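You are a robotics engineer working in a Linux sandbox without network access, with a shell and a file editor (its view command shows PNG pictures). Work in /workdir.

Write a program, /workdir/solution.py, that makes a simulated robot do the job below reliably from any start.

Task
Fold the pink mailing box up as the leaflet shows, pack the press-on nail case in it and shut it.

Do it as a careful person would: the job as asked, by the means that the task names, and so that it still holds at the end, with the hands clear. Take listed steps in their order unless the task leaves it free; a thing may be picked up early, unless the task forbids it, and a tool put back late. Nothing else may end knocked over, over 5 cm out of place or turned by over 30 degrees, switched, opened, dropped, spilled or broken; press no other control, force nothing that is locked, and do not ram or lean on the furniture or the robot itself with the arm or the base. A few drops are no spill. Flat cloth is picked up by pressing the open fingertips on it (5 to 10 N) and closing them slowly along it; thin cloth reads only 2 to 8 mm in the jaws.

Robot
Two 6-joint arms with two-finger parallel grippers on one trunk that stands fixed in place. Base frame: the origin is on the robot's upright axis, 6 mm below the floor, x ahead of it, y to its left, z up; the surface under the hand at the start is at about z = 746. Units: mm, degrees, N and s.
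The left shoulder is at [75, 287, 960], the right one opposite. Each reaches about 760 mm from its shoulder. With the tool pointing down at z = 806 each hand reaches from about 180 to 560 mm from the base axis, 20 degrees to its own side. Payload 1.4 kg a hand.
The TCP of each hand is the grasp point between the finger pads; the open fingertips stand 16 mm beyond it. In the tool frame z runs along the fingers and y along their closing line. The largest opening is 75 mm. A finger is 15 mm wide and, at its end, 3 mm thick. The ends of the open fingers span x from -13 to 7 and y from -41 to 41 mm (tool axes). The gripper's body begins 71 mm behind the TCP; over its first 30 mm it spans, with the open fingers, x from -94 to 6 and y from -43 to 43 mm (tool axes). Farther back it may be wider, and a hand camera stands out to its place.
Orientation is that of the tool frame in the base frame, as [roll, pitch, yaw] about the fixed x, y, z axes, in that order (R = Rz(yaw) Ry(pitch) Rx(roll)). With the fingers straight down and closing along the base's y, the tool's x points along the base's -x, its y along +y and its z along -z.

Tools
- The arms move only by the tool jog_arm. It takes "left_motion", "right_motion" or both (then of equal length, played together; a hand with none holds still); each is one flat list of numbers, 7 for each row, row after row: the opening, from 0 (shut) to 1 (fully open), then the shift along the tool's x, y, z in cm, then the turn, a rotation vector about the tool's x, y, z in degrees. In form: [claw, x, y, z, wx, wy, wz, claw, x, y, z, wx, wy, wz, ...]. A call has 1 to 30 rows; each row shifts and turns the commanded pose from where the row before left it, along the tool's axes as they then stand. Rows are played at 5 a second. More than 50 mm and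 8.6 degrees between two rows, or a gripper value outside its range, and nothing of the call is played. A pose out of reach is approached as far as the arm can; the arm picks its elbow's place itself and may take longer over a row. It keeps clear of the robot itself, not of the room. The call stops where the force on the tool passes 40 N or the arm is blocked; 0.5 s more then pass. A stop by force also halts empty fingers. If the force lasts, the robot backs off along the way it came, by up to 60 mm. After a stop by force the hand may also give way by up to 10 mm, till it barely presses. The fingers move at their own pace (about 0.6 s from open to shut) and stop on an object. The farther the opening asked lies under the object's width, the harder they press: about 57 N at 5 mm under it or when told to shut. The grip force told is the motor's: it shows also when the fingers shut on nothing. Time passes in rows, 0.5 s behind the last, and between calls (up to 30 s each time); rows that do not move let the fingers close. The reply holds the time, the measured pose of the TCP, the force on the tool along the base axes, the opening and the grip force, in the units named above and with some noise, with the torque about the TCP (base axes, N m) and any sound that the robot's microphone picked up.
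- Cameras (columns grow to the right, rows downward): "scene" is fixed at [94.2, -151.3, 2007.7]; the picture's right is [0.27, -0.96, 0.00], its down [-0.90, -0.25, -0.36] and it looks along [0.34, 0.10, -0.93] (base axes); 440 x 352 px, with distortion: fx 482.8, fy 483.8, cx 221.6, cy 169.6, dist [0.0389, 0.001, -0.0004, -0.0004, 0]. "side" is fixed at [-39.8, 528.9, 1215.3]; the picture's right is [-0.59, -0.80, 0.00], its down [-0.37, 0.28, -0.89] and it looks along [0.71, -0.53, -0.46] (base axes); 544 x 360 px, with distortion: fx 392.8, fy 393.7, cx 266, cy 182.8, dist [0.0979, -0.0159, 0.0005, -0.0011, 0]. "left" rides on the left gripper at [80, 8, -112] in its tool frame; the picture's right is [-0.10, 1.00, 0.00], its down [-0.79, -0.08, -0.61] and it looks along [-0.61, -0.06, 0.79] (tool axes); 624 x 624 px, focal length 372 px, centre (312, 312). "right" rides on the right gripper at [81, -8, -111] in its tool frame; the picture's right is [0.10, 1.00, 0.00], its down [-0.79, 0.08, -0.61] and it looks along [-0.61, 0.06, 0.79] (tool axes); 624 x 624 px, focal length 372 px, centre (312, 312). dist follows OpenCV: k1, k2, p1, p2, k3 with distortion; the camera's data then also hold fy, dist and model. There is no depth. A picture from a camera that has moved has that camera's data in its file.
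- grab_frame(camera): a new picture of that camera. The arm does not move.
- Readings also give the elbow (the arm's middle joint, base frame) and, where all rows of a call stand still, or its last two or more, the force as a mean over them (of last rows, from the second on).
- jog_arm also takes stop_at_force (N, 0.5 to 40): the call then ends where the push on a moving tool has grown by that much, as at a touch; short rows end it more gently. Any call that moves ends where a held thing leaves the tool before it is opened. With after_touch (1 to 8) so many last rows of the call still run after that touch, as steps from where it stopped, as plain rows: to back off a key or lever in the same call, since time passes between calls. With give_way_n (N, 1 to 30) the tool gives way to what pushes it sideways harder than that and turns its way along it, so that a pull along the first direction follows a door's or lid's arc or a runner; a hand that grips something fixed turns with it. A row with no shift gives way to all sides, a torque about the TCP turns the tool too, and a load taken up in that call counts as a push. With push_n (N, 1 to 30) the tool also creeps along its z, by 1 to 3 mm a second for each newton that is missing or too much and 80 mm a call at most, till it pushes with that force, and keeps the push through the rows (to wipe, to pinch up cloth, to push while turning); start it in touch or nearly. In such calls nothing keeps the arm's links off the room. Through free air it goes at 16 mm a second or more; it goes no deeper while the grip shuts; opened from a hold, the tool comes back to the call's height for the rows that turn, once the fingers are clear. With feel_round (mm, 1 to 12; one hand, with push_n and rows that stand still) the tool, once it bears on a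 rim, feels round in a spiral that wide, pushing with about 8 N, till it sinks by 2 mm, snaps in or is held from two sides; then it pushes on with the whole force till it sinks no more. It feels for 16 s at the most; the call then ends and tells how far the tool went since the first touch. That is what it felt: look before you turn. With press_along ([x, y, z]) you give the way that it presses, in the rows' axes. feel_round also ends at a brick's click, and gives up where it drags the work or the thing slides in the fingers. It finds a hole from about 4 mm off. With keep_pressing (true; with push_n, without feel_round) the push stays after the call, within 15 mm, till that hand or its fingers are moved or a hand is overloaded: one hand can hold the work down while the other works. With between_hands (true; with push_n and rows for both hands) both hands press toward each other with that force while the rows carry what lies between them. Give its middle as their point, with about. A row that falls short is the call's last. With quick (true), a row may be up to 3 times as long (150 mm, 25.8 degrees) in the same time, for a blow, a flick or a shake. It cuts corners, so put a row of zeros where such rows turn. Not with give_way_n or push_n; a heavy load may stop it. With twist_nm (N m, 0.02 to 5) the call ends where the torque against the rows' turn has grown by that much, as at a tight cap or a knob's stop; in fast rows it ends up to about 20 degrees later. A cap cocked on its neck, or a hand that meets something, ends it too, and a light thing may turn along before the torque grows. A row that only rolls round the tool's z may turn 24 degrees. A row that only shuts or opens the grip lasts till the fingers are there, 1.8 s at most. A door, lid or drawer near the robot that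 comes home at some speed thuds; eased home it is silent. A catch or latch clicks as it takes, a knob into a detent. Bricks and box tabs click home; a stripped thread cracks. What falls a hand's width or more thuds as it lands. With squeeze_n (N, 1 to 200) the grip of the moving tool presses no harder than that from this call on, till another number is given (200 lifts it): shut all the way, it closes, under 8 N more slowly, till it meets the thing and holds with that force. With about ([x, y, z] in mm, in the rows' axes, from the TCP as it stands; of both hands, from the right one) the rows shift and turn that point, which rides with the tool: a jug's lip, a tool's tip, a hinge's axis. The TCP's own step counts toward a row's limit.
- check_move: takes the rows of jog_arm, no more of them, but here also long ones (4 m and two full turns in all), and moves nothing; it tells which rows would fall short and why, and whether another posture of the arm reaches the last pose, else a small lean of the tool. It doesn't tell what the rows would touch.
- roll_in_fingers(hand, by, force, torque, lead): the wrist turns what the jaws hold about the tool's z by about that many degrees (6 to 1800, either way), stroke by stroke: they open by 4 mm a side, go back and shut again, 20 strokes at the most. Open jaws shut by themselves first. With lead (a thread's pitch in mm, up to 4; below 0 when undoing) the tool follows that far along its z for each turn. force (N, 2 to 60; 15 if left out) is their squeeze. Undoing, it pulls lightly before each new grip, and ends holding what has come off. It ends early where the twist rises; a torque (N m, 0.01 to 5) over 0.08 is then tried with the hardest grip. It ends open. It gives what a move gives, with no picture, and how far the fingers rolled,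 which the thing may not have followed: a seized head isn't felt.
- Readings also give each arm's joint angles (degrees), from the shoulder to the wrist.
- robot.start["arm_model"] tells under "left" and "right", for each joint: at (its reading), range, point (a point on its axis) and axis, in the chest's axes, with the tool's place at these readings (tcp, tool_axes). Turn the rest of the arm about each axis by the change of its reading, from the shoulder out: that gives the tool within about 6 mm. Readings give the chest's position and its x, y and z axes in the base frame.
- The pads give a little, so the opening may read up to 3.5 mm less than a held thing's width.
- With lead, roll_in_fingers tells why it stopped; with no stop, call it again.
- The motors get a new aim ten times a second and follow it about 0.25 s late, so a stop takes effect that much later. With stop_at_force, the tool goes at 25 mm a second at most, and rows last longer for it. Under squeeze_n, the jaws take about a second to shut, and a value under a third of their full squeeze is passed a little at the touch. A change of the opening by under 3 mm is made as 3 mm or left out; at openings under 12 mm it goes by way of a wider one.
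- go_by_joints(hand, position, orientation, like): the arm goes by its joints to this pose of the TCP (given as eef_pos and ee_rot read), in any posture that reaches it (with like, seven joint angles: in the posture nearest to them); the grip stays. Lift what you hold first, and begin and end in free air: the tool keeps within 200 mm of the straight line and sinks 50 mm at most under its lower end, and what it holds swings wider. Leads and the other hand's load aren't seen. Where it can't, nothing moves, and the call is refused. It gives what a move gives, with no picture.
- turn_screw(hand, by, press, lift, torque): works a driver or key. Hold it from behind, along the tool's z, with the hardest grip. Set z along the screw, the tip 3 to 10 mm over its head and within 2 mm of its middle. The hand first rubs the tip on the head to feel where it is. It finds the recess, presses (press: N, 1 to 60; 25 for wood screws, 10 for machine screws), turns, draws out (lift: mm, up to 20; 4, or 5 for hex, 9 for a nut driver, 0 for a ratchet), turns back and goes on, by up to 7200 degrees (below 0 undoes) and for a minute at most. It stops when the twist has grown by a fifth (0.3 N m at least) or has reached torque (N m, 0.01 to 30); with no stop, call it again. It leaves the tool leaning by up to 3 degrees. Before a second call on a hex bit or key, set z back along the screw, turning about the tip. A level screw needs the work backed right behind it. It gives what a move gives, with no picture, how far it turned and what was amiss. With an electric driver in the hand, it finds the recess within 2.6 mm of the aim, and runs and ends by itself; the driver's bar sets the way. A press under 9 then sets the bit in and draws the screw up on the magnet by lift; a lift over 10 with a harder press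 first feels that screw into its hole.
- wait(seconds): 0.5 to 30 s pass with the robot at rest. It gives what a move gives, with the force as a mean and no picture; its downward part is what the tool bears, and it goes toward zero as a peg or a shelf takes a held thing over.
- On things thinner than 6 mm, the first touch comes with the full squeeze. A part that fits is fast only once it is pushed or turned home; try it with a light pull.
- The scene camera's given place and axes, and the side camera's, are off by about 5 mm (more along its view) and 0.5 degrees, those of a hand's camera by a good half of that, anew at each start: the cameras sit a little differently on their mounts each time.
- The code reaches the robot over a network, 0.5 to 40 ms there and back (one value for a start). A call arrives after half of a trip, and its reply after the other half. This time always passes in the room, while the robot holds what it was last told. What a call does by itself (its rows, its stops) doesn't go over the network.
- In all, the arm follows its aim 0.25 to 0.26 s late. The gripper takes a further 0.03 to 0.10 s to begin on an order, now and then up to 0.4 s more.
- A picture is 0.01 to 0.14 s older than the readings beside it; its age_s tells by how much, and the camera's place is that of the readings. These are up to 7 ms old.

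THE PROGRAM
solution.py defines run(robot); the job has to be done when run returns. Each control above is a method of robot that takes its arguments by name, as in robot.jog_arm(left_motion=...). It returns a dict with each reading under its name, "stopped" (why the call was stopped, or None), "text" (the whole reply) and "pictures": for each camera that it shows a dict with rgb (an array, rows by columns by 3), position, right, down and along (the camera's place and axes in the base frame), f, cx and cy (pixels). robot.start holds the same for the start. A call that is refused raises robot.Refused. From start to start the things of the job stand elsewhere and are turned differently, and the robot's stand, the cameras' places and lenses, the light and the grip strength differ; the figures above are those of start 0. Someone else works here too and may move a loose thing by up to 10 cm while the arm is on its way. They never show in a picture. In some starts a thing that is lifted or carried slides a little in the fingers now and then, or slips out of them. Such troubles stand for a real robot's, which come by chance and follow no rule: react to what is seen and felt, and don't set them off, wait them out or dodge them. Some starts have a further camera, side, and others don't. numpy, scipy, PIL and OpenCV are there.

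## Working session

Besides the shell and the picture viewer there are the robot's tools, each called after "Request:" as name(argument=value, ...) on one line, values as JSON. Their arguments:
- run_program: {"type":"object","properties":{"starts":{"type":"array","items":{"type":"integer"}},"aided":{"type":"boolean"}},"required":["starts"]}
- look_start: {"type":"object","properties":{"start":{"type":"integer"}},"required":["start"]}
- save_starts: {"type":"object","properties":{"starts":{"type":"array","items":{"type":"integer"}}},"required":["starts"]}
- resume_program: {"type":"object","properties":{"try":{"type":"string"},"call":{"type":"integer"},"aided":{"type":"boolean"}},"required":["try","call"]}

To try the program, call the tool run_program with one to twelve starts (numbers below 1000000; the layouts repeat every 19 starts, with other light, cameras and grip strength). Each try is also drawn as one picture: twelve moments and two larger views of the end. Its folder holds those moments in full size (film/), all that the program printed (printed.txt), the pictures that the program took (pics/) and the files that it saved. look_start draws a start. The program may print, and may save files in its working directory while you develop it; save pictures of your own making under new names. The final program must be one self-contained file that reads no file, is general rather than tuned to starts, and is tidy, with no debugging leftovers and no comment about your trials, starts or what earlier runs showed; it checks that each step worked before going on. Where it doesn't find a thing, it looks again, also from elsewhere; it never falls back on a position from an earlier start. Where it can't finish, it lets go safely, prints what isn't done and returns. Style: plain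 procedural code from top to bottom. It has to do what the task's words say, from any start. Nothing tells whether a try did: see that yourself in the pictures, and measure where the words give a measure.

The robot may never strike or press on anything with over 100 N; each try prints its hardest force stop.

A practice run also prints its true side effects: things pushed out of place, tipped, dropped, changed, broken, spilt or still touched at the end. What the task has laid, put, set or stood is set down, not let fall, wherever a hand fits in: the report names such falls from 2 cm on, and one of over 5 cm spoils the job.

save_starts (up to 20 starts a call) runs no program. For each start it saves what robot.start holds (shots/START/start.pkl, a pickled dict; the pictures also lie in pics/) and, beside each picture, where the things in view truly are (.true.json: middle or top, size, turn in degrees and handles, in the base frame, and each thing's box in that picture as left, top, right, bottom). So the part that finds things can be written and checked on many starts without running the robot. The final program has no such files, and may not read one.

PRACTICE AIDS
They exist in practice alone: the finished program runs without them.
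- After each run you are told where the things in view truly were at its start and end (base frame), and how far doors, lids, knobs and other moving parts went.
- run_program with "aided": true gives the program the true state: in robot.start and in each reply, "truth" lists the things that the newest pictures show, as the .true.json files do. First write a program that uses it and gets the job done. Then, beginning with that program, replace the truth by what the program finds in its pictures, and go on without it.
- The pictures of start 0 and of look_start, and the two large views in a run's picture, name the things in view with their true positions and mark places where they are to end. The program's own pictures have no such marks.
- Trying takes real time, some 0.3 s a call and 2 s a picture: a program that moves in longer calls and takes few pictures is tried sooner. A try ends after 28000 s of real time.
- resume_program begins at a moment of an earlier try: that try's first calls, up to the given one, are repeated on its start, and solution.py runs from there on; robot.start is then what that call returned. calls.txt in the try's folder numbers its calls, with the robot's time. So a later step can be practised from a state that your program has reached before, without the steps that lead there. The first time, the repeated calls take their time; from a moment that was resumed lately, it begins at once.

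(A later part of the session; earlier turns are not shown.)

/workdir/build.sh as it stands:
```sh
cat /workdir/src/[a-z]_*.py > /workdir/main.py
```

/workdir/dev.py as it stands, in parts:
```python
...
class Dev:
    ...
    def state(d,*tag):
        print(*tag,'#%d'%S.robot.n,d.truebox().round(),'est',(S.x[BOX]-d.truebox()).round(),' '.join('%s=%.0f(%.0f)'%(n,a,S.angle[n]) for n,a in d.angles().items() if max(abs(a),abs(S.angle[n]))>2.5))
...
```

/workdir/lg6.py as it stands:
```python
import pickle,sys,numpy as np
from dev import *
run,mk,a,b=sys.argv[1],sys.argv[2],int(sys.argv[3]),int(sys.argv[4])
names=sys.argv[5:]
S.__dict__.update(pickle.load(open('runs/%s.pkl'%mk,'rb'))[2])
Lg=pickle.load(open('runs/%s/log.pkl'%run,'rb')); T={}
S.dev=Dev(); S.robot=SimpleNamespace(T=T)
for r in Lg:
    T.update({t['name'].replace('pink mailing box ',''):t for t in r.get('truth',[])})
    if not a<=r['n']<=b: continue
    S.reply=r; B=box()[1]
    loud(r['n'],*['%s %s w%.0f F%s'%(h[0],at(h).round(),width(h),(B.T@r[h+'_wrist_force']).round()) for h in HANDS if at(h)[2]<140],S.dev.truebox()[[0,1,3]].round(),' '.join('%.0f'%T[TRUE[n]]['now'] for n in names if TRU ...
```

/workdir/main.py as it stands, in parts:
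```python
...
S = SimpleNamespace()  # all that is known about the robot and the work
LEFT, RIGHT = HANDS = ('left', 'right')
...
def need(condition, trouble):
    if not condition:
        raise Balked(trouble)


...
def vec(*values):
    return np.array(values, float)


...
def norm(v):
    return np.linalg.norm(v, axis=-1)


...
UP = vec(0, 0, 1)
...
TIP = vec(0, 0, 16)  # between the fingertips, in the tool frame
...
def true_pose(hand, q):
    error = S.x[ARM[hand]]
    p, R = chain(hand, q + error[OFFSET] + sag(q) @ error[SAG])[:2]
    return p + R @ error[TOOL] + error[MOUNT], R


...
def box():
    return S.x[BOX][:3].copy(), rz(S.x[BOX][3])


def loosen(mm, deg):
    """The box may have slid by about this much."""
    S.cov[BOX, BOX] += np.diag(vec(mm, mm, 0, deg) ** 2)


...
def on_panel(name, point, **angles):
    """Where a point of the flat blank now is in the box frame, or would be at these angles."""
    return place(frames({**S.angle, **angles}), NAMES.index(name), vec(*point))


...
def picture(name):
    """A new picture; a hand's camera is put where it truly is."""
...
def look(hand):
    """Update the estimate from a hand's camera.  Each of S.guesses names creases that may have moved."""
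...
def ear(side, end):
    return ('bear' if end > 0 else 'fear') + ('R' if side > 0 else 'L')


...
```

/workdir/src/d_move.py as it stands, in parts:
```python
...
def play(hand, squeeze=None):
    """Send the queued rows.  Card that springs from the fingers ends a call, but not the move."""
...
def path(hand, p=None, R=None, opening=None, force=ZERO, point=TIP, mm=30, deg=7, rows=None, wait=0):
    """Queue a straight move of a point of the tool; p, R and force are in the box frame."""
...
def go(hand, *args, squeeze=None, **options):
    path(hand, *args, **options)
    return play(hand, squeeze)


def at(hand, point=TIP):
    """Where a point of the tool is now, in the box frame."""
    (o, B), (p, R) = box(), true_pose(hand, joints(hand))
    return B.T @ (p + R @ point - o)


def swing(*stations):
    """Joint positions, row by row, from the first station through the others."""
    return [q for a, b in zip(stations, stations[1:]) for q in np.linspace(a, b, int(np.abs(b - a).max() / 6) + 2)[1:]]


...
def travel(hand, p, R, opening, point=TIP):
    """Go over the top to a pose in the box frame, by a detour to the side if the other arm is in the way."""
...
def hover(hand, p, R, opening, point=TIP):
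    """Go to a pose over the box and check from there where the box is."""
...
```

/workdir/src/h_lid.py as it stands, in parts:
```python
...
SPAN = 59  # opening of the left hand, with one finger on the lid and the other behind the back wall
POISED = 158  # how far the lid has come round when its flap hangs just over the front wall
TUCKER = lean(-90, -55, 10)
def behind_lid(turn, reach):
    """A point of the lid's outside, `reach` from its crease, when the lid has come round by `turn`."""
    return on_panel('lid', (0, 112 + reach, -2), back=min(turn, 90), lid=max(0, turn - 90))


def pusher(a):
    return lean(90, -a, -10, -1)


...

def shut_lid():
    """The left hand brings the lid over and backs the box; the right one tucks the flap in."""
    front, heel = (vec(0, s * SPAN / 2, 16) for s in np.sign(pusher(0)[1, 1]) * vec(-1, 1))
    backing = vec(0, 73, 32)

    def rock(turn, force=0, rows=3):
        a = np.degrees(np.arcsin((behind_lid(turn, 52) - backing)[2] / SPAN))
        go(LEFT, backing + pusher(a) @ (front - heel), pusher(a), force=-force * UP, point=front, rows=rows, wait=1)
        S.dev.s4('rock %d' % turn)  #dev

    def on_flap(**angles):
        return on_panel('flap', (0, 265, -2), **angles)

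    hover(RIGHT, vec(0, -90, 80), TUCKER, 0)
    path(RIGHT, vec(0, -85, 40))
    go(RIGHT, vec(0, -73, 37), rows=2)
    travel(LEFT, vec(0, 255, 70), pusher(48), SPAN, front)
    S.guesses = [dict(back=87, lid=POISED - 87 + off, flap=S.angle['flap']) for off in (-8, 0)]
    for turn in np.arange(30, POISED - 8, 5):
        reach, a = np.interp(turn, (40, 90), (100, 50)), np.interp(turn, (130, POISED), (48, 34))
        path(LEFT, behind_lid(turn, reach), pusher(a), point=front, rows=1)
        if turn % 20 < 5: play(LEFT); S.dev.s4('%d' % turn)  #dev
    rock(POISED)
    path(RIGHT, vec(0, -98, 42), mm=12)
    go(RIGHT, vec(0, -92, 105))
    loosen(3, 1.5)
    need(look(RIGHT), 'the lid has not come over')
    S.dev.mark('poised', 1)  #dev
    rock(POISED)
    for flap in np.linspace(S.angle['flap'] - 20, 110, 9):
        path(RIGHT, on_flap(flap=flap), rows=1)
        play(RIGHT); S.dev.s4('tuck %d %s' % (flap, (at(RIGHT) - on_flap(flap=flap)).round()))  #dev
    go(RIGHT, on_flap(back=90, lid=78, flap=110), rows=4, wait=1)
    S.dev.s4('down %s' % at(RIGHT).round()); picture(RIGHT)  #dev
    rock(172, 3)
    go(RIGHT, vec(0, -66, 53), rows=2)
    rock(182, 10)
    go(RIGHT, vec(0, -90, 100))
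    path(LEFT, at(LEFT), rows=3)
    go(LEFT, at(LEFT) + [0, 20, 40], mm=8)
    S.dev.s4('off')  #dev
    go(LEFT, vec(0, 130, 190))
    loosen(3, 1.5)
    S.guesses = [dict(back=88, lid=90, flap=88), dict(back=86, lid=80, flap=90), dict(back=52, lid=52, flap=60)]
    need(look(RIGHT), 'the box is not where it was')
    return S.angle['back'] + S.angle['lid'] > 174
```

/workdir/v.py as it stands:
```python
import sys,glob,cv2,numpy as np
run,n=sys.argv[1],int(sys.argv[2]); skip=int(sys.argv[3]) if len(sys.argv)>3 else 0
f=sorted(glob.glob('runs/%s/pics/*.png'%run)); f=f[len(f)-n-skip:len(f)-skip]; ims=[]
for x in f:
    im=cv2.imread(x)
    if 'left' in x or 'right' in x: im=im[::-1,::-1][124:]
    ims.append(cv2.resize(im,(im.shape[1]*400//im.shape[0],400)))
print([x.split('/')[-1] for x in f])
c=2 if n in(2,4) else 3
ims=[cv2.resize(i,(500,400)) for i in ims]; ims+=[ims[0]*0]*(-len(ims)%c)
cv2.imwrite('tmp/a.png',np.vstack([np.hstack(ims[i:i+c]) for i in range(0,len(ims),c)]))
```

```bash
cd /workdir && cat runs/077_start9/dev.txt | cut -c1-150; python3 v.py 077_start9 4
```

```text
  case r 1.00 [-5.9  6.7  2. ] [-1.1 -2.7  2. ]
  MARK s14 409
  done packing the case #409 [407.   6. 730.  15.] est [ 2. -1.  2.  0.] front=89(90) top=84(90) inner=95(90) flap=49(50) sideL=91(93) fearL=90(90) be
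  MARK s15 423
  done raising the lid #423 [409.  -1. 730.  15.] est [-2. -2.  2. -0.] front=89(90) top=81(90) inner=98(90) back=34(35) flap=49(50) sideL=91(94) fear
  look 425 r 0.97 254 [ 4.   0.  -0.2 -0.1  0.1 -0.3]
  40 | b 41 l 0 f 49 w 95 97 e 94 93 s 91 89 t 81 [409.  -2. 730.  15.]
  60 | b 57 l 2 f 49 w 95 97 e 94 93 s 91 89 t 81 [410.  -2. 730.  15.]
  80 | b 74 l 4 f 49 w 95 97 e 94 93 s 91 89 t 81 [410.  -2. 730.  15.]
  100 | b 88 l 5 f 49 w 95 97 e 94 93 s 91 89 t 81 [410.  -3. 730.  14.]
  120 | b 91 l 13 f 49 w 95 97 e 94 94 s 91 89 t 81 [411.  -5. 730.  14.]
  140 | b 91 l 32 f 49 w 95 97 e 94 94 s 91 89 t 81 [413.  -6. 730.  13.]
  rock 158 | b 91 l 53 f 49 w 95 97 e 94 94 s 91 89 t 81 [413.  -6. 730.  13.]
  look 436 r 0.86 136 [ 5.7 -2.3 -0.6 -0.1  0.2 -0.8]
MARK poised #436 [413.  -6. 730.  13.] est [2. 1. 1. 1.] front=89(90) top=81(90) inner=98(90) back=91(87) lid=53(58) flap=49(47) sideL=91(95) fearL=90
  rock 158 | b 91 l 47 f 49 w 95 97 e 94 94 s 91 89 t 81 [417. -16. 730.  13.]
  tuck 27 [-0. -6. -3.] | b 91 l 44 f 51 w 95 97 e 94 94 s 91 89 t 81 [418. -17. 730.  13.]
  tuck 37 [-3. -2. -5.] | b 91 l 44 f 49 w 95 97 e 94 94 s 91 89 t 81 [418. -17. 730.  13.]
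  tuck 48 [-4. -2. -5.] | b 91 l 44 f 49 w 95 97 e 94 94 s 91 89 t 81 [418. -17. 730.  13.]
  tuck 58 [-2. -0. -4.] | b 91 l 44 f 49 w 95 97 e 94 94 s 91 89 t 81 [418. -17. 730.  13.]
  tuck 68 [-2. -1. -4.] | b 91 l 44 f 49 w 95 97 e 94 94 s 91 89 t 81 [418. -17. 730.  13.]
  tuck 79 [-2. -1. -3.] | b 91 l 44 f 49 w 95 97 e 94 94 s 91 89 t 81 [418. -17. 730.  13.]
  tuck 89 [-2.  0. -3.] | b 91 l 44 f 49 w 95 97 e 94 94 s 91 89 t 81 [418. -17. 730.  13.]
  tuck 99 [-2. -0. -3.] | b 91 l 44 f 49 w 95 97 e 94 94 s 91 89 t 81 [418. -17. 730.  13.]
  tuck 110 [-3. -0. -3.] | b 91 l 44 f 49 w 95 97 e 94 94 s 91 89 t 81 [418. -17. 730.  13.]
  down [  1. -57.  44.] | b 91 l 44 f 49 w 95 97 e 94 94 s 91 89 t 81 [418. -17. 730.  13.]
  rock 172 | b 91 l 63 f 46 w 95 97 e 94 94 s 91 89 t 81 [418. -17. 730.  13.]
  rock 182 | b 91 l 81 f -30 w 95 97 e 94 93 s 91 89 t 81 [418. -17. 730.  13.]
  off | b 88 l 75 f 1 w 95 97 e 95 93 s 91 89 t 81 [418. -18. 730.  13.]
  look 455 r 0.45 26 [ 7.5 -6.6 -0.1 -0.   0.  -2.7]
Trouble with shutting the lid: the box is not where it was
  trouble #455 [418. -18. 730.  13.] est [-3. 13.  1.  1.] front=89(90) top=81(90) inner=98(90) back=88(87) lid=75(58) flap=1(47) sideL=91(95) fearL=9
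end | b 88 l 75 f 1 w 95 97 e 95 93 s 91 89 t 81 [418. -18. 730.  13.]
['493_right.png', '505_right.png', '512_right.png', '514_right.png']
```

```bash
cd /workdir && python3 lg6.py 077_start9 077_start9/s15 426 438 back lid; python3 lg6.py 073_start9 073_start9/guide 458 474 back lid flap
```

```text
426 r [  1. -73.  36.] w0 F[ 1. -0.  0.] [409.  -1.  15.] 34 0 
427 l [ -4. 275.  46.] w59 F[ 0. -1.  0.] r [  1. -73.  36.] w0 F[ 1. -0.  1.] [409.  -1.  15.] 34 0 
428 l [ -0. 201.  69.] w59 F[ 1.  1. -2.] r [  1. -73.  36.] w0 F[ 0. -1.  0.] [409.  -2.  15.] 41 0 
429 l [  3. 154.  86.] w59 F[ 0.  1. -0.] r [  1. -73.  36.] w0 F[ 0. -1.  1.] [410.  -2.  15.] 57 2 
430 l [  2. 113.  80.] w59 F[-2.  1.  1.] r [  1. -73.  36.] w0 F[ 0. -0.  1.] [410.  -2.  15.] 74 4 
431 l [ 3. 86. 71.] w59 F[-1.  3.  1.] r [  1. -73.  36.] w0 F[ 0. -1.  0.] [410.  -3.  14.] 88 5 
432 l [ 3. 73. 65.] w59 F[-1.  3.  2.] r [  1. -76.  34.] w0 F[-1. -2.  0.] [411.  -5.  14.] 91 13 
433 l [ 6. 60. 60.] w59 F[1. 3. 0.] r [  2. -77.  33.] w0 F[ 1. -3.  1.] [413.  -6.  13.] 91 32 
434 l [ 5. 51. 53.] w59 F[0. 3. 3.] r [  2. -77.  33.] w0 F[ 0. -3.  0.] [413.  -6.  13.] 91 53 
435 l [ 5. 50. 53.] w59 F[-1.  2.  3.] r [  3. -92. 104.] w0 F[-1. -0. -2.] [413.  -6.  13.] 91 53 
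437 l [ 9. 44. 54.] w59 F[-1.  3.  2.] r [  3. -92. 105.] w0 F[-1. -0. -1.] [417. -16.  13.] 91 47 
438 l [ 8. 44. 56.] w59 F[1. 3. 4.] r [  7. -68. 122.] w0 F[-0. -3. -1.] [418. -17.  13.] 91 44 
458 r [ -2. -64.  36.] w14 F[ 1. -0.  0.] [412.  -4.  15.] 79 6 95 
459 r [ -2. -64.  36.] w14 F[ 0. -0. -0.] [412.  -4.  15.] 85 7 95 
460 l [ -0.  52. 137.] w0 F[-2.  4.  1.] r [ -2. -64.  36.] w14 F[0. 0. 2.] [412.  -4.  15.] 91 9 95 
461 l [ -1.  36. 129.] w0 F[-1.  4. -1.] r [ -1. -67.  35.] w14 F[-0. -2.  1.] [413.  -2.  14.] 91 12 95 
462 l [ -0.  20. 123.] w0 F[-2.  4.  2.] r [ -1. -67.  35.] w14 F[-1. -2.  0.] [413.  -2.  14.] 91 25 95 
463 l [  0.   5. 111.] w0 F[-1.  4.  1.] r [ -1. -67.  35.] w14 F[-1. -1.  0.] [414.  -2.  14.] 91 42 95 
464 l [ -0.   1. 102.] w0 F[-2.  5.  2.] r [ -1. -67.  35.] w14 F[-0. -1.  1.] [413.  -2.  14.] 91 49 95 
465 l [-2. -1. 90.] w0 F[-1.  3.  0.] r [ -1. -68.  35.] w14 F[ 0. -0.  1.] [413.  -5.  15.] 91 56 95 
466 l [-2. -5. 81.] w0 F[-2.  4.  2.] r [ -1. -68.  35.] w14 F[0. 0. 1.] [413.  -6.  15.] 91 62 95 
467 l [-2. -7. 74.] w0 F[-2.  3.  1.] r [ -1. -67.  35.] w14 F[-1. -1. -0.] [414.  -7.  15.] 91 68 95 
468 l [-3. -8. 72.] w0 F[-2.  6.  5.] r [ -1. -67.  35.] w14 F[-1. -1.  2.] [414.  -7.  15.] 91 69 97 
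470 l [ -2. -12.  56.] w0 F[-0.  2.  3.] r [ -1. -67.  35.] w14 F[-0. -1.  2.] [414.  -7.  15.] 91 82 110 
471 l [ -2. -13.  52.] w0 F[0. 4. 7.] r [ -1. -67.  35.] w14 F[ 1. -1.  1.] [414.  -7.  15.] 91 85 113 
473 l [ -3. -19.  49.] w0 F[-0.  1.  2.] r [ -0. -77.  54.] w14 F[-1.  1. -2.] [414. -12.  14.] 91 88 96 stopped in row 4 (right hand): the held thing left the tool;
474 l [ -2. -19.  49.] w0 F[ 0. -0.  1.] r [ -1. -77.  54.] w14 F[1. 1. 0.] [414. -12.  14.] 91 88 95 
```

View /workdir/tmp/a.png

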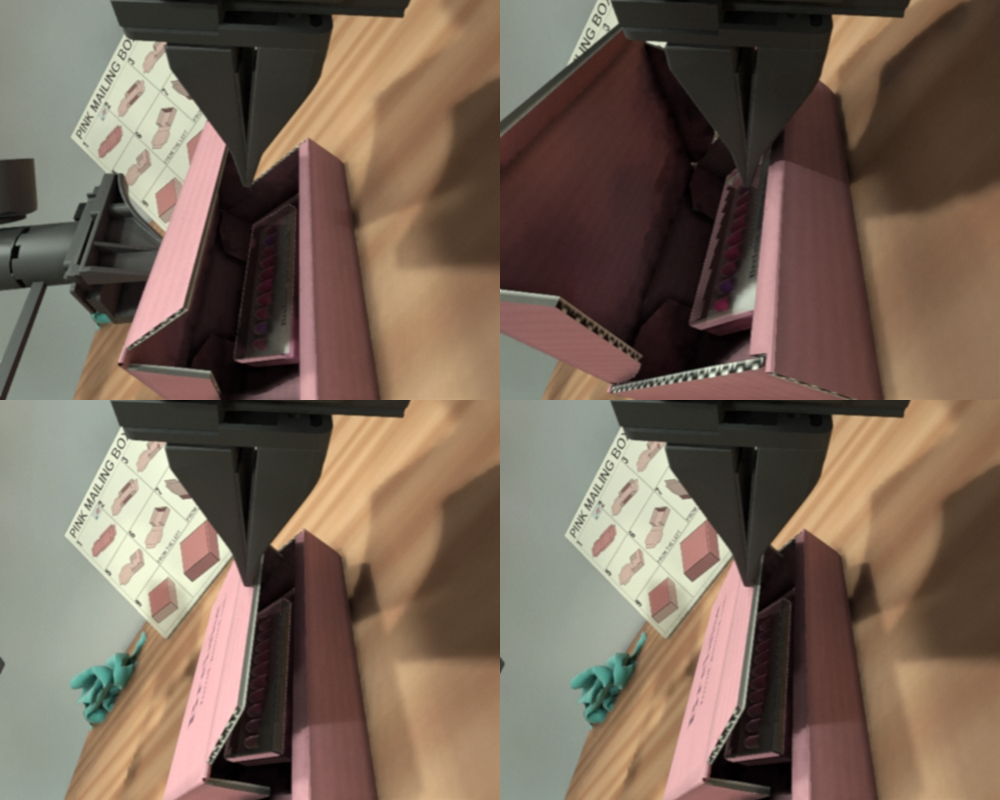

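```bash
cd /workdir && python3 - <<'EOF'
s=open('src/d_move.py').read()
s=s.replace('''def swing(*stations):''','''def steer(hand, p, R=None, point=TIP, rows=2):
    """A short move against springy card: the push grows by what the last move fell short."""
    (o, B), (meant, Q) = box(), true_pose(hand, S.q[hand])
    force = B.T @ S.force[hand] + .2 * (B.T @ (meant + Q @ point - o) - at(hand, point))
    go(hand, p, R, force=force * min(1, 10 / (norm(force) + 1e-9)), point=point, rows=rows)


def swing(*stations):''')
open('src/d_move.py','w').write(s)
s=open('src/h_lid.py').read()
s=s[:s.index('def shut_lid')].replace('POISED = 158','POISED = 160')+'''def shut_lid():
    """The left hand brings the lid over and backs the box; the right one tucks the flap in."""
    toe, heel = (vec(0, s * SPAN / 2, 16) for s in np.sign(pusher(0)[1, 1]) * vec(-1, 1))
    backing, stop = vec(0, 71, 32), vec(0, -73, 37)

    def rock(turn):
        R = pusher(np.degrees(np.arcsin((behind_lid(turn, 52) - backing)[2] / SPAN)))
        steer(LEFT, backing + R @ (toe - heel), R, toe)
        S.dev.s4('rock %d %s %s' % (turn, (at(LEFT, heel) - backing).round(), S.force[LEFT] @ box()[1]))  #dev

    def tuck(turn, flap):
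        p = on_panel('flap', (0, 265, -2), back=90, lid=turn - 90, flap=flap)
        steer(RIGHT, p)
        S.dev.s4('tuck %d %s %s' % (flap, (at(RIGHT) - p).round(), S.force[RIGHT] @ box()[1]))  #dev

    def check(*guesses):
        loosen(3, 1)
        S.guesses = [dict(back=89, lid=turn - 89, flap=flap) for turn, flap in guesses]
        need(look(RIGHT), 'the lid is not where it should be')
        S.dev.state('  check')  #dev

    hover(RIGHT, vec(0, -90, 80), TUCKER, 0)
    path(RIGHT, stop + [0, -12, 3])
    go(RIGHT, stop, rows=2)
    travel(LEFT, vec(0, 255, 70), pusher(48), SPAN, toe)
    for turn in range(30, 91, 5):
        path(LEFT, behind_lid(turn, np.interp(turn, (40, 90), (100, 54))), point=toe, rows=1)
    play(LEFT)
    for turn in (100, 110, 120, 130, 140, 150):
        steer(LEFT, behind_lid(turn, 52), pusher(np.interp(turn, (130, 150), (48, 40))), toe)
        steer(RIGHT, stop, rows=1)
        S.dev.s4('%d %s %s' % (turn, S.force[LEFT] @ box()[1], S.force[RIGHT] @ box()[1]))  #dev
    for _ in range(2):
        rock(POISED)
    check((POISED, S.angle['flap']), (POISED - 12, S.angle['flap']))
    path(RIGHT, stop + [0, -25, 5], mm=8)
    go(RIGHT, vec(0, -92, 105))
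    check((POISED, S.angle['flap']), (POISED - 12, S.angle['flap']))
    rock(POISED)
    for flap in np.linspace(S.angle['flap'] - 10, 108, 7):
        tuck(POISED, flap)
        rock(POISED)
    for _ in range(4):
        tuck(POISED, 110)
        check((POISED, 85), (POISED, 105))
        if S.angle['flap'] > 101:
            break
        rock(POISED)
    for turn in (164, 168):
        tuck(turn, 110)
        rock(turn)
    rock(173)
    picture(RIGHT)  #dev
    path(RIGHT, vec(0, -66, 54), rows=4)
    go(RIGHT, vec(0, -90, 100))
    S.dev.s4('out')  #dev
    for force in (6, 12):
        go(LEFT, at(LEFT, toe), pusher(15), force=-force * UP, point=toe, rows=3, wait=2)
        S.dev.s4('press')  #dev
    path(LEFT, at(LEFT), rows=3)
    go(LEFT, at(LEFT) + [0, 20, 40], mm=8)
    S.dev.s4('off')  #dev
    go(LEFT, vec(0, 130, 190))
    loosen(5, 1.5)
    S.guesses = [dict(back=88, lid=90, flap=88), dict(back=86, lid=80, flap=90), dict(back=52, lid=52, flap=60)]
    need(look(RIGHT), 'the box is not where it was')
    return S.angle['back'] + S.angle['lid'] > 174
'''
open('src/h_lid.py','w').write(s)
EOF
sh build.sh
```

```text
(no output)
```

Request:
resume_program(try="075_start9", call=400, aided=true)

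```text
start 9: the program ran to its end; ended at 882 s after 85 calls; force stops 0; side effects: none; picture: runs/078_start9/film.png
truly, at the start (base frame, mm): pink mailing box middle [426.0, -8.0, 732.0], turned 30.0 degrees; press-on nail case middle [610.0, -260.0, 741.0], turned 13.0 degrees; pink mailing box inside top [425.0, -6.0, 733.0], turned 30.0 degrees; pink mailing box lid middle [337.0, 145.0, 732.0], turned to 0.0 degrees (shut 90.0, open 0.0); pink mailing box back wall middle [380.0, 71.0, 732.0], turned to -0.0 degrees (shut 90.0, open 0.0); pink mailing box left lid wing middle [251.0, 98.0, 732.0], turned to 0.0 degrees (shut 90.0, open 0.0); pink mailing box left back ear middle [287.0, 16.0, 732.0], turned to 0.0 degrees (shut 90.0, open 0.0); pink mailing box lid flap middle [297.0, 215.0, 732.0], turned to 0.0 degrees (shut 90.0, open 0.0); pink mailing box left side middle [332.0, -62.0, 732.0], turned to 0.0 degrees (shut 90.0, open 0.0); pink mailing box right lid wing middle [421.0, 196.0, 732.0], turned to 0.0 degrees (shut 90.0, open 0.0); pink mailing box right back ear middle [474.0, 124.0, 732.0], turned to 0.0 degrees (shut 90.0, open 0.0); pink mailing box right side middle [519.0, 47.0, 732.0], turned to 0.0 degrees (shut 90.0, open 0.0); pink mailing box front wall middle [471.0, -86.0, 732.0], turned to -0.0 degrees (shut 90.0, open 0.0); pink mailing box left front ear middle [379.0, -142.0, 732.0], turned to -0.0 degrees (shut 90.0, open 0.0); pink mailing box wall top middle [484.0, -108.0, 732.0], turned to -0.0 degrees (shut 90.0, open 0.0); pink mailing box right front ear middle [566.0, -34.0, 732.0], turned to -0.0 degrees (shut 90.0, open 0.0)
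truly, at the end (base frame, mm): pink mailing box middle [418.0, -32.0, 732.0], turned 17.0 degrees; press-on nail case middle [416.0, -26.0, 744.0], turned 16.0 degrees; pink mailing box inside top [417.0, -30.0, 733.0], turned 17.0 degrees; pink mailing box wall top middle [437.0, -95.0, 775.0], turned to 80.9 degrees (shut 90.0, open 0.0); pink mailing box inner wall middle [436.0, -91.0, 755.0], turned to 98.1 degrees (shut 90.0, open 0.0); pink mailing box front wall middle [438.0, -98.0, 753.0], turned to 89.4 degrees (shut 90.0, open 0.0); pink mailing box left front ear middle [381.0, -112.0, 753.0], turned to 89.6 degrees (shut 90.0, open 0.0); pink mailing box lid flap middle [393.0, 48.0, 910.0], turned to -5.6 degrees (shut 90.0, open 0.0); pink mailing box right front ear middle [494.0, -77.0, 754.0], turned to 89.5 degrees (shut 90.0, open 0.0); pink mailing box left side middle [335.0, -58.0, 753.0], turned to 91.4 degrees (shut 90.0, open 0.0); pink mailing box right side middle [501.0, -6.0, 753.0], turned to 88.8 degrees (shut 90.0, open 0.0); pink mailing box lid middle [391.0, 54.0, 829.0], turned to 44.4 degrees (shut 90.0, open 0.0); pink mailing box left lid wing middle [319.0, 14.0, 830.0], turned to 95.0 degrees (shut 90.0, open 0.0); pink mailing box left back ear middle [339.0, 13.0, 753.0], turned to 89.4 degrees (shut 90.0, open 0.0); pink mailing box right lid wing middle [472.0, 62.0, 830.0], turned to 96.0 degrees (shut 90.0, open 0.0); pink mailing box right back ear middle [458.0, 50.0, 754.0], turned to 89.3 degrees (shut 90.0, open 0.0)
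truly, parts that move: pink mailing box lid turns from 90 (shut) to 0 (open) degrees: 0 at the start, 0 to 78.3 on the way, 44.4 at the end; pink mailing box back wall turns from 90 (shut) to 0 (open) degrees: -0 at the start, -0.5 to 90.8 on the way, 51.1 at the end; pink mailing box left lid wing turns from 90 (shut) to 0 (open) degrees: 0 at the start, 0 to 95.4 on the way, 95 at the end; pink mailing box left back ear turns from 90 (shut) to 0 (open) degrees: 0 at the start, 0 to 94.4 on the way, 89.4 at the end; pink mailing box lid flap turns from 90 (shut) to 0 (open) degrees: 0 at the start, -19.3 to 97.4 on the way, -5.6 at the end; pink mailing box left side turns from 90 (shut) to 0 (open) degrees: 0 at the start, 0 to 91.4 on the way, 91.4 at the end; pink mailing box right lid wing turns from 90 (shut) to 0 (open) degrees: 0 at the start, 0 to 97.1 on the way, 96 at the end; pink mailing box right back ear turns from 90 (shut) to 0 (open) degrees: 0 at the start, 0 to 94 on the way, 89.3 at the end
Trouble with shutting the lid: it does not look done
end | b 51 l 44 f -6 w 95 96 e 89 89 s 91 89 t 81 [418. -32. 730.  17.]
```

```bash
cd /workdir && sed -E 's/(front|top|inner|side.|.ear.|wing.)=[-0-9]+\([-0-9]+\) ?//g' runs/078_start9/dev.txt | cut -c1-150; python3 v.py 078_start9 6
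```

```text
  case r 1.00 [-5.9  6.7  2. ] [-1.1 -2.7  2. ]
  MARK s14 409
  done packing the case #409 [407.   6. 730.  15.] est [ 2. -1.  2.  0.] flap=49(50) 
  MARK s15 423
  done raising the lid #423 [409.  -1. 730.  15.] est [-1. -2.  2. -0.] back=34(34) flap=49(49) 
  look 425 r 0.97 264 [ 5.3  0.6  0.2  0.   0.1 -0.2]
  100 [-0.2 -0.5 -0. ] [ 0.3 -0.1 -0.1] | b 88 l 5 f 49 w 95 97 e 94 93 s 91 89 t 81 [410.  -4. 730.  15.]
  110 [-0.  -1.   0.3] [ 0.5 -0.   0.3] | b 91 l 10 f 49 w 95 97 e 94 93 s 91 89 t 81 [410.  -4. 730.  15.]
  120 [-0.2 -1.4  0. ] [0.6 0.1 0.8] | b 91 l 18 f 49 w 95 97 e 94 94 s 91 89 t 81 [411.  -5. 730.  14.]
  130 [-0.5 -1.9 -0.2] [0.3 0.4 1.3] | b 91 l 29 f 49 w 95 97 e 94 94 s 91 89 t 81 [411.  -5. 730.  14.]
  140 [-0.5 -2.1 -0.6] [0.2 0.6 1.8] | b 91 l 40 f 49 w 95 97 e 94 94 s 91 89 t 81 [411.  -5. 730.  14.]
  150 [-0.3 -2.1 -1.1] [0.2 0.8 2.3] | b 91 l 51 f 49 w 95 97 e 94 94 s 91 89 t 81 [411.  -5. 730.  14.]
  rock 160 [ 0. -3.  3.] [-0.2 -2.  -1.6] | b 91 l 61 f 49 w 95 97 e 94 94 s 91 89 t 81 [411.  -5. 730.  14.]
  rock 160 [-0. -2.  2.] [-0.1 -1.4 -2.3] | b 91 l 61 f 49 w 95 97 e 94 94 s 91 89 t 81 [411.  -5. 730.  14.]
  look 443 r 0.89 184 [ 2.7 -1.1  0.2  0.   0.1 -0.6]
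  check #443 [411.  -5. 730.  14.] est [3. 1. 1. 1.] back=91(91) lid=61(62) flap=49(49) 
  look 445 r 0.86 95 [ 0.5  0.4 -0.6 -0.1  0.1  0.2]
  check #445 [411.  -4. 730.  14.] est [3. 0. 1. 1.] back=91(87) lid=62(67) flap=49(46) 
  rock 160 [-2. -1. -0.] [ 0.  -1.1 -2.8] | b 91 l 64 f 49 w 95 97 e 94 94 s 91 89 t 81 [411.  -4. 730.  14.]
  tuck 35 [-0. -1. -2.] [-0.  -0.2 -0.3] | b 91 l 65 f 54 w 95 97 e 94 94 s 91 89 t 81 [411.  -4. 730.  14.]
  rock 160 [-1. -0. -1.] [ 0.4 -1.  -2.8] | b 91 l 65 f 53 w 95 97 e 94 94 s 91 89 t 81 [411.  -4. 730.  14.]
  tuck 47 [-1. -2. -1.] [0.1 0.1 0. ] | b 91 l 66 f 57 w 95 97 e 94 93 s 91 89 t 81 [411.  -4. 730.  14.]
  rock 160 [-1.  1. -2.] [ 0.6 -1.1 -2.6] | b 91 l 66 f 57 w 95 97 e 94 93 s 91 89 t 81 [411.  -4. 730.  14.]
  tuck 59 [-1. -2.  1.] [0.1 0.4 0.2] | b 91 l 67 f 62 w 95 97 e 94 93 s 91 89 t 81 [411.  -4. 730.  14.]
  rock 160 [-1.  1. -2.] [ 0.7 -1.3 -2.3] | b 91 l 67 f 62 w 95 97 e 94 93 s 91 89 t 81 [411.  -4. 730.  14.]
  tuck 71 [-0. -2. -1.] [0.3 0.8 0. ] | b 90 l 69 f 69 w 95 97 e 94 93 s 91 89 t 81 [411.  -3. 730.  14.]
  rock 160 [ 1.  1. -2.] [ 0.7 -1.6 -1.8] | b 90 l 69 f 69 w 95 97 e 94 93 s 91 89 t 81 [411.  -3. 730.  14.]
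  tuck 83 [-1. -1. -0.] [0.3 1.  0.1] | b 89 l 70 f 75 w 95 97 e 94 93 s 91 89 t 81 [411.  -3. 730.  14.]
  rock 160 [ 0.  0. -1.] [ 0.6 -1.7 -1.4] | b 89 l 70 f 75 w 95 97 e 94 93 s 91 89 t 81 [411.  -3. 730.  14.]
  tuck 95 [-0. -2. -1.] [0.5 1.3 0.3] | b 86 l 73 f 79 w 95 97 e 94 93 s 91 89 t 81 [411.  -2. 730.  14.]
  rock 160 [ 0.  0. -1.] [ 0.7 -1.8 -1.1] | b 86 l 74 f 79 w 95 97 e 94 93 s 91 89 t 81 [411.  -2. 730.  14.]
  tuck 108 [ 1. -2. -1.] [0.6 1.7 0.6] | b 85 l 76 f 87 w 95 97 e 92 90 s 91 89 t 81 [411.  -2. 730.  14.]
  rock 160 [ 1.  1. -2.] [ 0.7 -1.8 -0.8] | b 85 l 76 f 87 w 95 97 e 92 89 s 91 89 t 81 [411.  -2. 730.  14.]
  tuck 110 [ 1. -1. -2.] [0.5 2.1 0.8] | b 85 l 76 f 90 w 95 97 e 91 89 s 91 89 t 81 [411.  -2. 730.  14.]
  look 462 r 0.78 35 [-2.   2.4 -0.   0.   0.   0.5]
  check #462 [411.  -2. 730.  14.] est [2. 1. 1. 1.] back=85(91) lid=76(72) flap=90(84) 
  rock 160 [ 1.  1. -1.] [ 0.5 -2.  -0.5] | b 85 l 76 f 86 w 95 97 e 90 89 s 91 89 t 81 [409.   1. 730.  14.]
  tuck 110 [ 0. -0.  2.] [0.3 2.2 1.2] | b 85 l 76 f 88 w 95 97 e 90 89 s 91 89 t 81 [409.   2. 730.  14.]
  look 465 r 0.77 41 [-2.2  3.3  0.1  0.   0.   0.6]
  check #465 [409.   2. 730.  14.] est [ 2. -0.  1.  2.] back=85(90) lid=76(73) flap=88(84) 
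  rock 160 [ 1.  2. -1.] [ 0.4 -2.3 -0.4] | b 85 l 76 f 81 w 95 97 e 90 89 s 91 89 t 81 [407.   5. 730.  15.]
  tuck 110 [ 1. -2.  3.] [0.3 2.1 0.7] | b 85 l 75 f 83 w 95 97 e 90 89 s 91 89 t 81 [407.   5. 730.  15.]
  look 468 r 0.75 39 [-1.7  3.5 -0.   0.   0.   0.5]
  check #468 [407.   5. 730.  15.] est [ 2. -0.  1.  1.] back=85(89) lid=75(72) flap=83(84) 
  rock 160 [-0.  0. -1.] [ 0.1 -2.8 -0.2] | b 85 l 75 f 82 w 95 97 e 90 89 s 91 89 t 81 [405.   7. 730.  15.]
  tuck 110 [ 1. -2.  3.] [0.2 2.1 0.1] | b 85 l 75 f 85 w 95 97 e 90 89 s 91 89 t 81 [406.   7. 730.  16.]
  look 471 r 0.87 41 [-1.8  2.8  0.   0.   0.   0.4]
  check #471 [406.   7. 730.  16.] est [2. 1. 1. 1.] back=85(90) lid=75(71) flap=85(105) 
  tuck 110 [-1. -1. -0.] [ 0.1  2.6 -0.5] | b 85 l 75 f 97 w 95 97 e 90 89 s 91 89 t 81 [406.   7. 730.  16.]
  rock 164 [  6. -14.  12.] [ 0.2 -2.9 -0.1] | b 84 l 62 f 51 w 95 97 e 90 89 s 91 89 t 81 [414.  -8. 730.  15.]
  tuck 110 [-3.  4. -3.] [ 0.9  1.4 -0.3] | b 84 l 62 f 51 w 95 97 e 90 89 s 91 89 t 81 [414.  -8. 730.  15.]
  rock 168 [ 3. -6.  7.] [-0.7 -0.4 -3. ] | b 83 l 68 f 49 w 95 97 e 90 89 s 91 89 t 81 [414.  -8. 730.  15.]
  rock 173 [ 2. -5.  8.] [-1.3  0.6 -4.8] | b 84 l 70 f 38 w 95 96 e 90 89 s 91 89 t 81 [414.  -8. 730.  15.]
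  out | b 85 l 73 f 6 w 95 96 e 90 89 s 91 89 t 81 [414.  -8. 730.  15.]
  press | b 85 l 73 f 5 w 95 96 e 90 89 s 91 89 t 81 [414.  -8. 730.  15.]
  press | b 85 l 78 f -19 w 95 96 e 89 89 s 91 89 t 81 [414.  -8. 730.  15.]
  off | b 57 l 47 f -6 w 95 96 e 89 89 s 91 89 t 81 [418. -32. 730.  17.]
  look 483 r 0.67 173 [ 15.3 -39.5   0.7   0.1  -0.    0.5]
Trouble with shutting the lid: it does not look done
  trouble #483 [418. -32. 730.  17.] est [ 5. -0.  1. -0.] back=51(49) lid=44(47) flap=-6(63) 
end | b 51 l 44 f -6 w 95 96 e 89 89 s 91 89 t 81 [418. -32. 730.  17.]
['523_right.png', '526_right.png', '530_right.png', '536_right.png', '542_right.png', '544_right.png']
```

View /workdir/tmp/a.png

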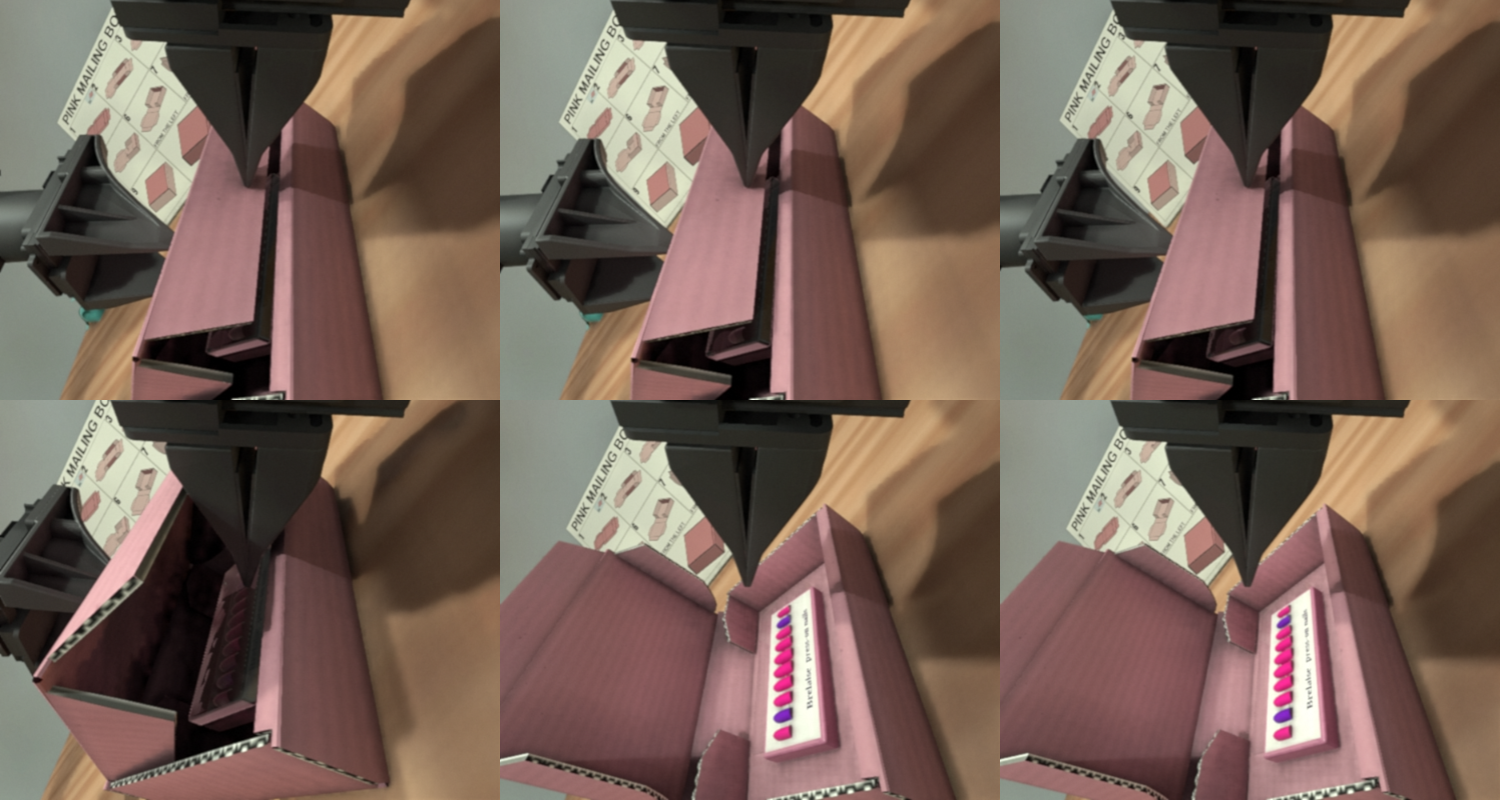

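```bash
cd /workdir && python3 - <<'EOF'
s=open('src/h_lid.py').read()
s=s[:s.index('def shut_lid')]+'''def shut_lid():
    """The left hand brings the lid over and backs the box; the right one tucks the flap in."""
    toe, heel = (vec(0, s * SPAN / 2, 16) for s in np.sign(pusher(0)[1, 1]) * vec(-1, 1))
    backing, stop, loose = vec(0, 70, 32), vec(0, -73, 37), S.angle['flap']

    def rock(turn):
        R = pusher(np.degrees(np.arcsin((behind_lid(turn, 52) - backing)[2] / SPAN)))
        steer(LEFT, backing + R @ (toe - heel), R, toe)
        S.dev.s4('rock %d %s %s' % (turn, (at(LEFT, heel) - backing).round(), S.force[LEFT] @ box()[1]))  #dev

    def tuck(p):
        steer(RIGHT, p)
        S.dev.s4('tuck %s %s %s' % (p.round(), (at(RIGHT) - p).round(), S.force[RIGHT] @ box()[1]))  #dev

    def check(*guesses):
        loosen(4, 1.5)
        S.guesses = [dict(back=88, lid=turn - 88, flap=flap) for turn, flap in guesses]
        need(look(RIGHT), 'the lid is not where it should be')
        S.dev.state('  check')  #dev
        return S.angle['back'] + S.angle['lid']

    def stand_off():
        path(RIGHT, vec(0, -105, at(RIGHT)[2] + 3), mm=7)
        go(RIGHT, vec(0, -100, 110))

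    hover(RIGHT, vec(0, -90, 80), TUCKER, 0)
    path(RIGHT, stop + [0, -12, 3])
    go(RIGHT, stop, rows=2)
    travel(LEFT, vec(0, 255, 70), pusher(48), SPAN, toe)
    for turn in range(30, 91, 5):
        path(LEFT, behind_lid(turn, np.interp(turn, (40, 90), (100, 54))), point=toe, rows=1)
    play(LEFT)
    for turn in (100, 110, 120, 130, 140, 150):
        steer(LEFT, behind_lid(turn, 52), pusher(np.interp(turn, (130, 150), (48, 40))), toe)
    for _ in range(3):
        rock(POISED)
    need(check((POISED, loose), (POISED - 12, loose)) > 145, 'the lid does not come over')
    stand_off()
    check((POISED, loose), (POISED - 12, loose))
    for flap in np.linspace(loose - 15, 85, 5):
        rock(POISED)
        tuck(on_panel('flap', (0, 262, -2), back=88, lid=POISED - 88, flap=flap))
    for turn, y, z in ((164, -53, 66), (166, -50, 62), (169, -50, 59), (172, -53, 56)):
        rock(turn)
        tuck(vec(0, y, z))
    rock(174)
    picture(RIGHT)  #dev
    stand_off()
    check((174, 95), (168, 50), (164, 85))
    for force in (6, 12):
        go(LEFT, at(LEFT, toe), pusher(15), force=-force * UP, point=toe, rows=3, wait=2)
        S.dev.s4('press')  #dev
    path(LEFT, at(LEFT), rows=3)
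    go(LEFT, at(LEFT) + [0, 20, 40], mm=8)
    S.dev.s4('off')  #dev
    go(LEFT, vec(0, 130, 190))
    loosen(5, 1.5)
    S.guesses = [dict(back=88, lid=90, flap=88), dict(back=86, lid=80, flap=90), dict(back=52, lid=52, flap=60)]
    need(look(RIGHT), 'the box is not where it was')
    return S.angle['back'] + S.angle['lid'] > 174
'''
open('src/h_lid.py','w').write(s)
EOF
sh build.sh; cat > dv.sh <<'EOF'
sed -E 's/(front|top|inner|side.|.ear.|wing.)=[-0-9]+\([-0-9]+\) ?//g; s/ w [0-9]+ [0-9]+ e [0-9]+ [0-9]+ s [0-9]+ [0-9]+ t [0-9]+//' runs/$1/dev.txt | cut -c1-150
EOF
```

```text
(no output)
```

Request:
resume_program(try="075_start9", call=400, aided=true)

```text
start 9: the program ran to its end; ended at 871 s after 69 calls; force stops 0; side effects: none; picture: runs/079_start9/film.png
truly, at the start (base frame, mm): pink mailing box middle [426.0, -8.0, 732.0], turned 30.0 degrees; press-on nail case middle [610.0, -260.0, 741.0], turned 13.0 degrees; pink mailing box inside top [425.0, -6.0, 733.0], turned 30.0 degrees; pink mailing box lid middle [337.0, 145.0, 732.0], turned to 0.0 degrees (shut 90.0, open 0.0); pink mailing box back wall middle [380.0, 71.0, 732.0], turned to -0.0 degrees (shut 90.0, open 0.0); pink mailing box left lid wing middle [251.0, 98.0, 732.0], turned to 0.0 degrees (shut 90.0, open 0.0); pink mailing box left back ear middle [287.0, 16.0, 732.0], turned to 0.0 degrees (shut 90.0, open 0.0); pink mailing box lid flap middle [297.0, 215.0, 732.0], turned to 0.0 degrees (shut 90.0, open 0.0); pink mailing box left side middle [332.0, -62.0, 732.0], turned to 0.0 degrees (shut 90.0, open 0.0); pink mailing box right lid wing middle [421.0, 196.0, 732.0], turned to 0.0 degrees (shut 90.0, open 0.0); pink mailing box right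 back ear middle [474.0, 124.0, 732.0], turned to 0.0 degrees (shut 90.0, open 0.0); pink mailing box right side middle [519.0, 47.0, 732.0], turned to 0.0 degrees (shut 90.0, open 0.0); pink mailing box front wall middle [471.0, -86.0, 732.0], turned to -0.0 degrees (shut 90.0, open 0.0); pink mailing box left front ear middle [379.0, -142.0, 732.0], turned to -0.0 degrees (shut 90.0, open 0.0); pink mailing box wall top middle [484.0, -108.0, 732.0], turned to -0.0 degrees (shut 90.0, open 0.0); pink mailing box right front ear middle [566.0, -34.0, 732.0], turned to -0.0 degrees (shut 90.0, open 0.0)
truly, at the end (base frame, mm): pink mailing box middle [411.0, -12.0, 732.0], turned 15.0 degrees; press-on nail case middle [411.0, -7.0, 744.0], turned 13.0 degrees; pink mailing box inside top [410.0, -11.0, 733.0], turned 15.0 degrees; pink mailing box wall top middle [427.0, -76.0, 775.0], turned to 81.2 degrees (shut 90.0, open 0.0); pink mailing box lid flap middle [397.0, 39.0, 901.0], turned to 36.4 degrees (shut 90.0, open 0.0); pink mailing box front wall middle [428.0, -79.0, 753.0], turned to 89.4 degrees (shut 90.0, open 0.0); pink mailing box inner wall middle [426.0, -73.0, 755.0], turned to 97.8 degrees (shut 90.0, open 0.0); pink mailing box right front ear middle [485.0, -61.0, 754.0], turned to 89.5 degrees (shut 90.0, open 0.0); pink mailing box lid middle [390.0, 66.0, 828.0], turned to 51.3 degrees (shut 90.0, open 0.0); pink mailing box left lid wing middle [316.0, 30.0, 827.0], turned to 95.2 degrees (shut 90.0, open 0.0); pink mailing box right lid wing middle [472.0, 70.0, 827.0], turned to 96.8 degrees (shut 90.0, open 0.0); pink mailing box left side middle [327.0, -34.0, 753.0], turned to 91.4 degrees (shut 90.0, open 0.0); pink mailing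 box right side middle [495.0, 10.0, 753.0], turned to 88.8 degrees (shut 90.0, open 0.0); pink mailing box back wall middle [390.0, 67.0, 749.0], turned to 52.0 degrees (shut 90.0, open 0.0); pink mailing box left back ear middle [334.0, 36.0, 753.0], turned to 89.8 degrees (shut 90.0, open 0.0); pink mailing box right back ear middle [454.0, 68.0, 754.0], turned to 88.2 degrees (shut 90.0, open 0.0)
truly, parts that move: pink mailing box lid turns from 90 (shut) to 0 (open) degrees: 0 at the start, 0 to 90 on the way, 51.3 at the end; pink mailing box back wall turns from 90 (shut) to 0 (open) degrees: -0 at the start, -0.5 to 90.8 on the way, 52 at the end; pink mailing box left lid wing turns from 90 (shut) to 0 (open) degrees: 0 at the start, 0 to 95.4 on the way, 95.2 at the end; pink mailing box left back ear turns from 90 (shut) to 0 (open) degrees: 0 at the start, 0 to 94.4 on the way, 89.8 at the end; pink mailing box lid flap turns from 90 (shut) to 0 (open) degrees: 0 at the start, 0 to 76.4 on the way, 36.4 at the end; pink mailing box left side turns from 90 (shut) to 0 (open) degrees: 0 at the start, 0 to 91.4 on the way, 91.4 at the end; pink mailing box right lid wing turns from 90 (shut) to 0 (open) degrees: 0 at the start, 0 to 97.1 on the way, 96.8 at the end; pink mailing box right back ear turns from 90 (shut) to 0 (open) degrees: 0 at the start, 0 to 93.9 on the way, 88.2 at the end
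Trouble with shutting the lid: it does not look done
end | b 52 l 51 f 36 w 95 97 e 90 88 s 91 89 t 81 [411. -12. 730.  15.]
```

```bash
cd /workdir && sh dv.sh 079_start9; python3 v.py 079_start9 4
```

```text
  case r 1.00 [-5.9  6.7  2. ] [-1.1 -2.7  2. ]
  MARK s14 409
  done packing the case #409 [407.   6. 730.  15.] est [ 2. -1.  2.  0.] flap=49(50) 
  MARK s15 423
  done raising the lid #423 [409.  -1. 730.  15.] est [-1. -1.  2. -0.] back=34(35) flap=49(50) 
  look 425 r 0.96 258 [ 4.9 -0.6  0.1 -0.   0.1 -0.3]
  rock 160 [-0. -2.  2.] [-0.  -1.9 -1.8] | b 91 l 61 f 49 [411.  -5. 730.  15.]
  rock 160 [-0. -2.  1.] [ 0.1 -1.6 -2.5] | b 91 l 62 f 49 [411.  -5. 730.  15.]
  rock 160 [ 1. -2.  1.] [ 0.3 -1.2 -2.9] | b 91 l 63 f 49 [411.  -4. 730.  15.]
  look 438 r 0.84 163 [ 2.  -0.9  0.1  0.   0.1 -0.2]
  check #438 [411.  -4. 730.  15.] est [2. 0. 1. 0.] back=91(94) lid=63(61) flap=49(49) 
  look 440 r 0.81 79 [ 0.7 -0.1 -0.4 -0.  -0.   0.2]
  check #440 [411.  -4. 730.  15.] est [3. 0. 1. 0.] back=91(91) lid=64(64) flap=49(45) 
  rock 160 [-2. -0. -1.] [ 0.3 -0.9 -3.1] | b 91 l 66 f 49 [411.  -4. 730.  15.]
  tuck [  0. -72.  86.] [-2. -0.  1.] [ 0.2  0.2 -0.1] | b 91 l 66 f 50 [411.  -4. 730.  15.]
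  rock 160 [-0.  1. -2.] [ 0.7 -1.1 -2.8] | b 91 l 67 f 49 [411.  -4. 730.  15.]
  tuck [  0. -71.  81.] [-3. -0. -2.] [ 0.7  0.1 -0.2] | b 91 l 69 f 53 [411.  -4. 730.  14.]
  rock 160 [ 0.  1. -3.] [ 0.4 -1.5 -2.1] | b 91 l 69 f 53 [411.  -4. 730.  14.]
  tuck [  0. -69.  77.] [ 2. -0.  1.] [1.3 0.1 0.2] | b 91 l 70 f 54 [411.  -3. 730.  15.]
  rock 160 [ 1.  0. -2.] [ 0.4 -1.7 -1.4] | b 91 l 70 f 54 [411.  -3. 730.  15.]
  tuck [  0. -66.  73.] [ 2. -1.  0.] [ 0.9  0.2 -0. ] | b 90 l 72 f 56 [411.   0. 730.  15.]
  rock 160 [ 1.  0. -2.] [ 0.2 -1.6 -0.9] | b 90 l 72 f 56 [411.   0. 730.  15.]
  tuck [  0. -62.  70.] [ 1. -2. -0.] [ 0.5  0.4 -0. ] | b 90 l 72 f 63 [410.   0. 730.  15.]
  rock 164 [ 0.  1. -0.] [-0.  -1.6 -0.5] | b 90 l 73 f 63 [410.   0. 730.  15.]
  tuck [  0. -53.  66.] [ 1. -6. -1.] [0.4 0.7 0. ] | b 87 l 77 f 72 [410.   0. 730.  15.]
  rock 166 [0. 2. 0.] [-0.  -2.  -0.2] | b 87 l 77 f 72 [410.   0. 730.  15.]
  tuck [  0. -50.  62.] [ 1. -6.  0.] [0.1 1.9 0.2] | b 86 l 79 f 76 [410.   0. 730.  15.]
  rock 169 [0. 3. 2.] [-0.1 -2.5 -0.3] | b 86 l 79 f 76 [410.   1. 730.  15.]
  tuck [  0. -50.  59.] [ 1. -6.  3.] [-0.1  3.1  0.2] | b 86 l 79 f 76 [410.   1. 730.  15.]
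  rock 172 [-0.  4.  4.] [-0.2 -3.1 -0.8] | b 86 l 79 f 76 [410.   1. 730.  15.]
  tuck [  0. -53.  56.] [ 1. -2.  6.] [-0.3  4.2 -0.5] | b 85 l 79 f 76 [410.   1. 730.  15.]
  rock 174 [0. 3. 7.] [-0.3 -3.8 -1.8] | b 86 l 79 f 76 [410.   1. 730.  15.]
  look 462 r 0.89 24 [0.2 0.7 0.1 0.  0.  0.3]
  check #462 [410.  -6. 730.  14.] est [4. 3. 1. 2.] back=91(92) lid=76(76) flap=49(49) 
  press | b 87 l 87 f 44 [411.  -9. 730.  14.]
  press | b 87 l 90 f 18 [411.  -9. 730.  14.]
  off | b 71 l 60 f 36 [410. -12. 730.  15.]
  look 467 r 0.80 182 [-0.6 -6.9 -0.1 -0.  -0.  -0.5]
Trouble with shutting the lid: it does not look done
  trouble #467 [411. -12. 730.  15.] est [2. 2. 1. 0.] back=52(55) lid=51(48) flap=36(43) 
end | b 52 l 51 f 36 [411. -12. 730.  15.]
['518_right.png', '520_right.png', '526_right.png', '528_right.png']
```

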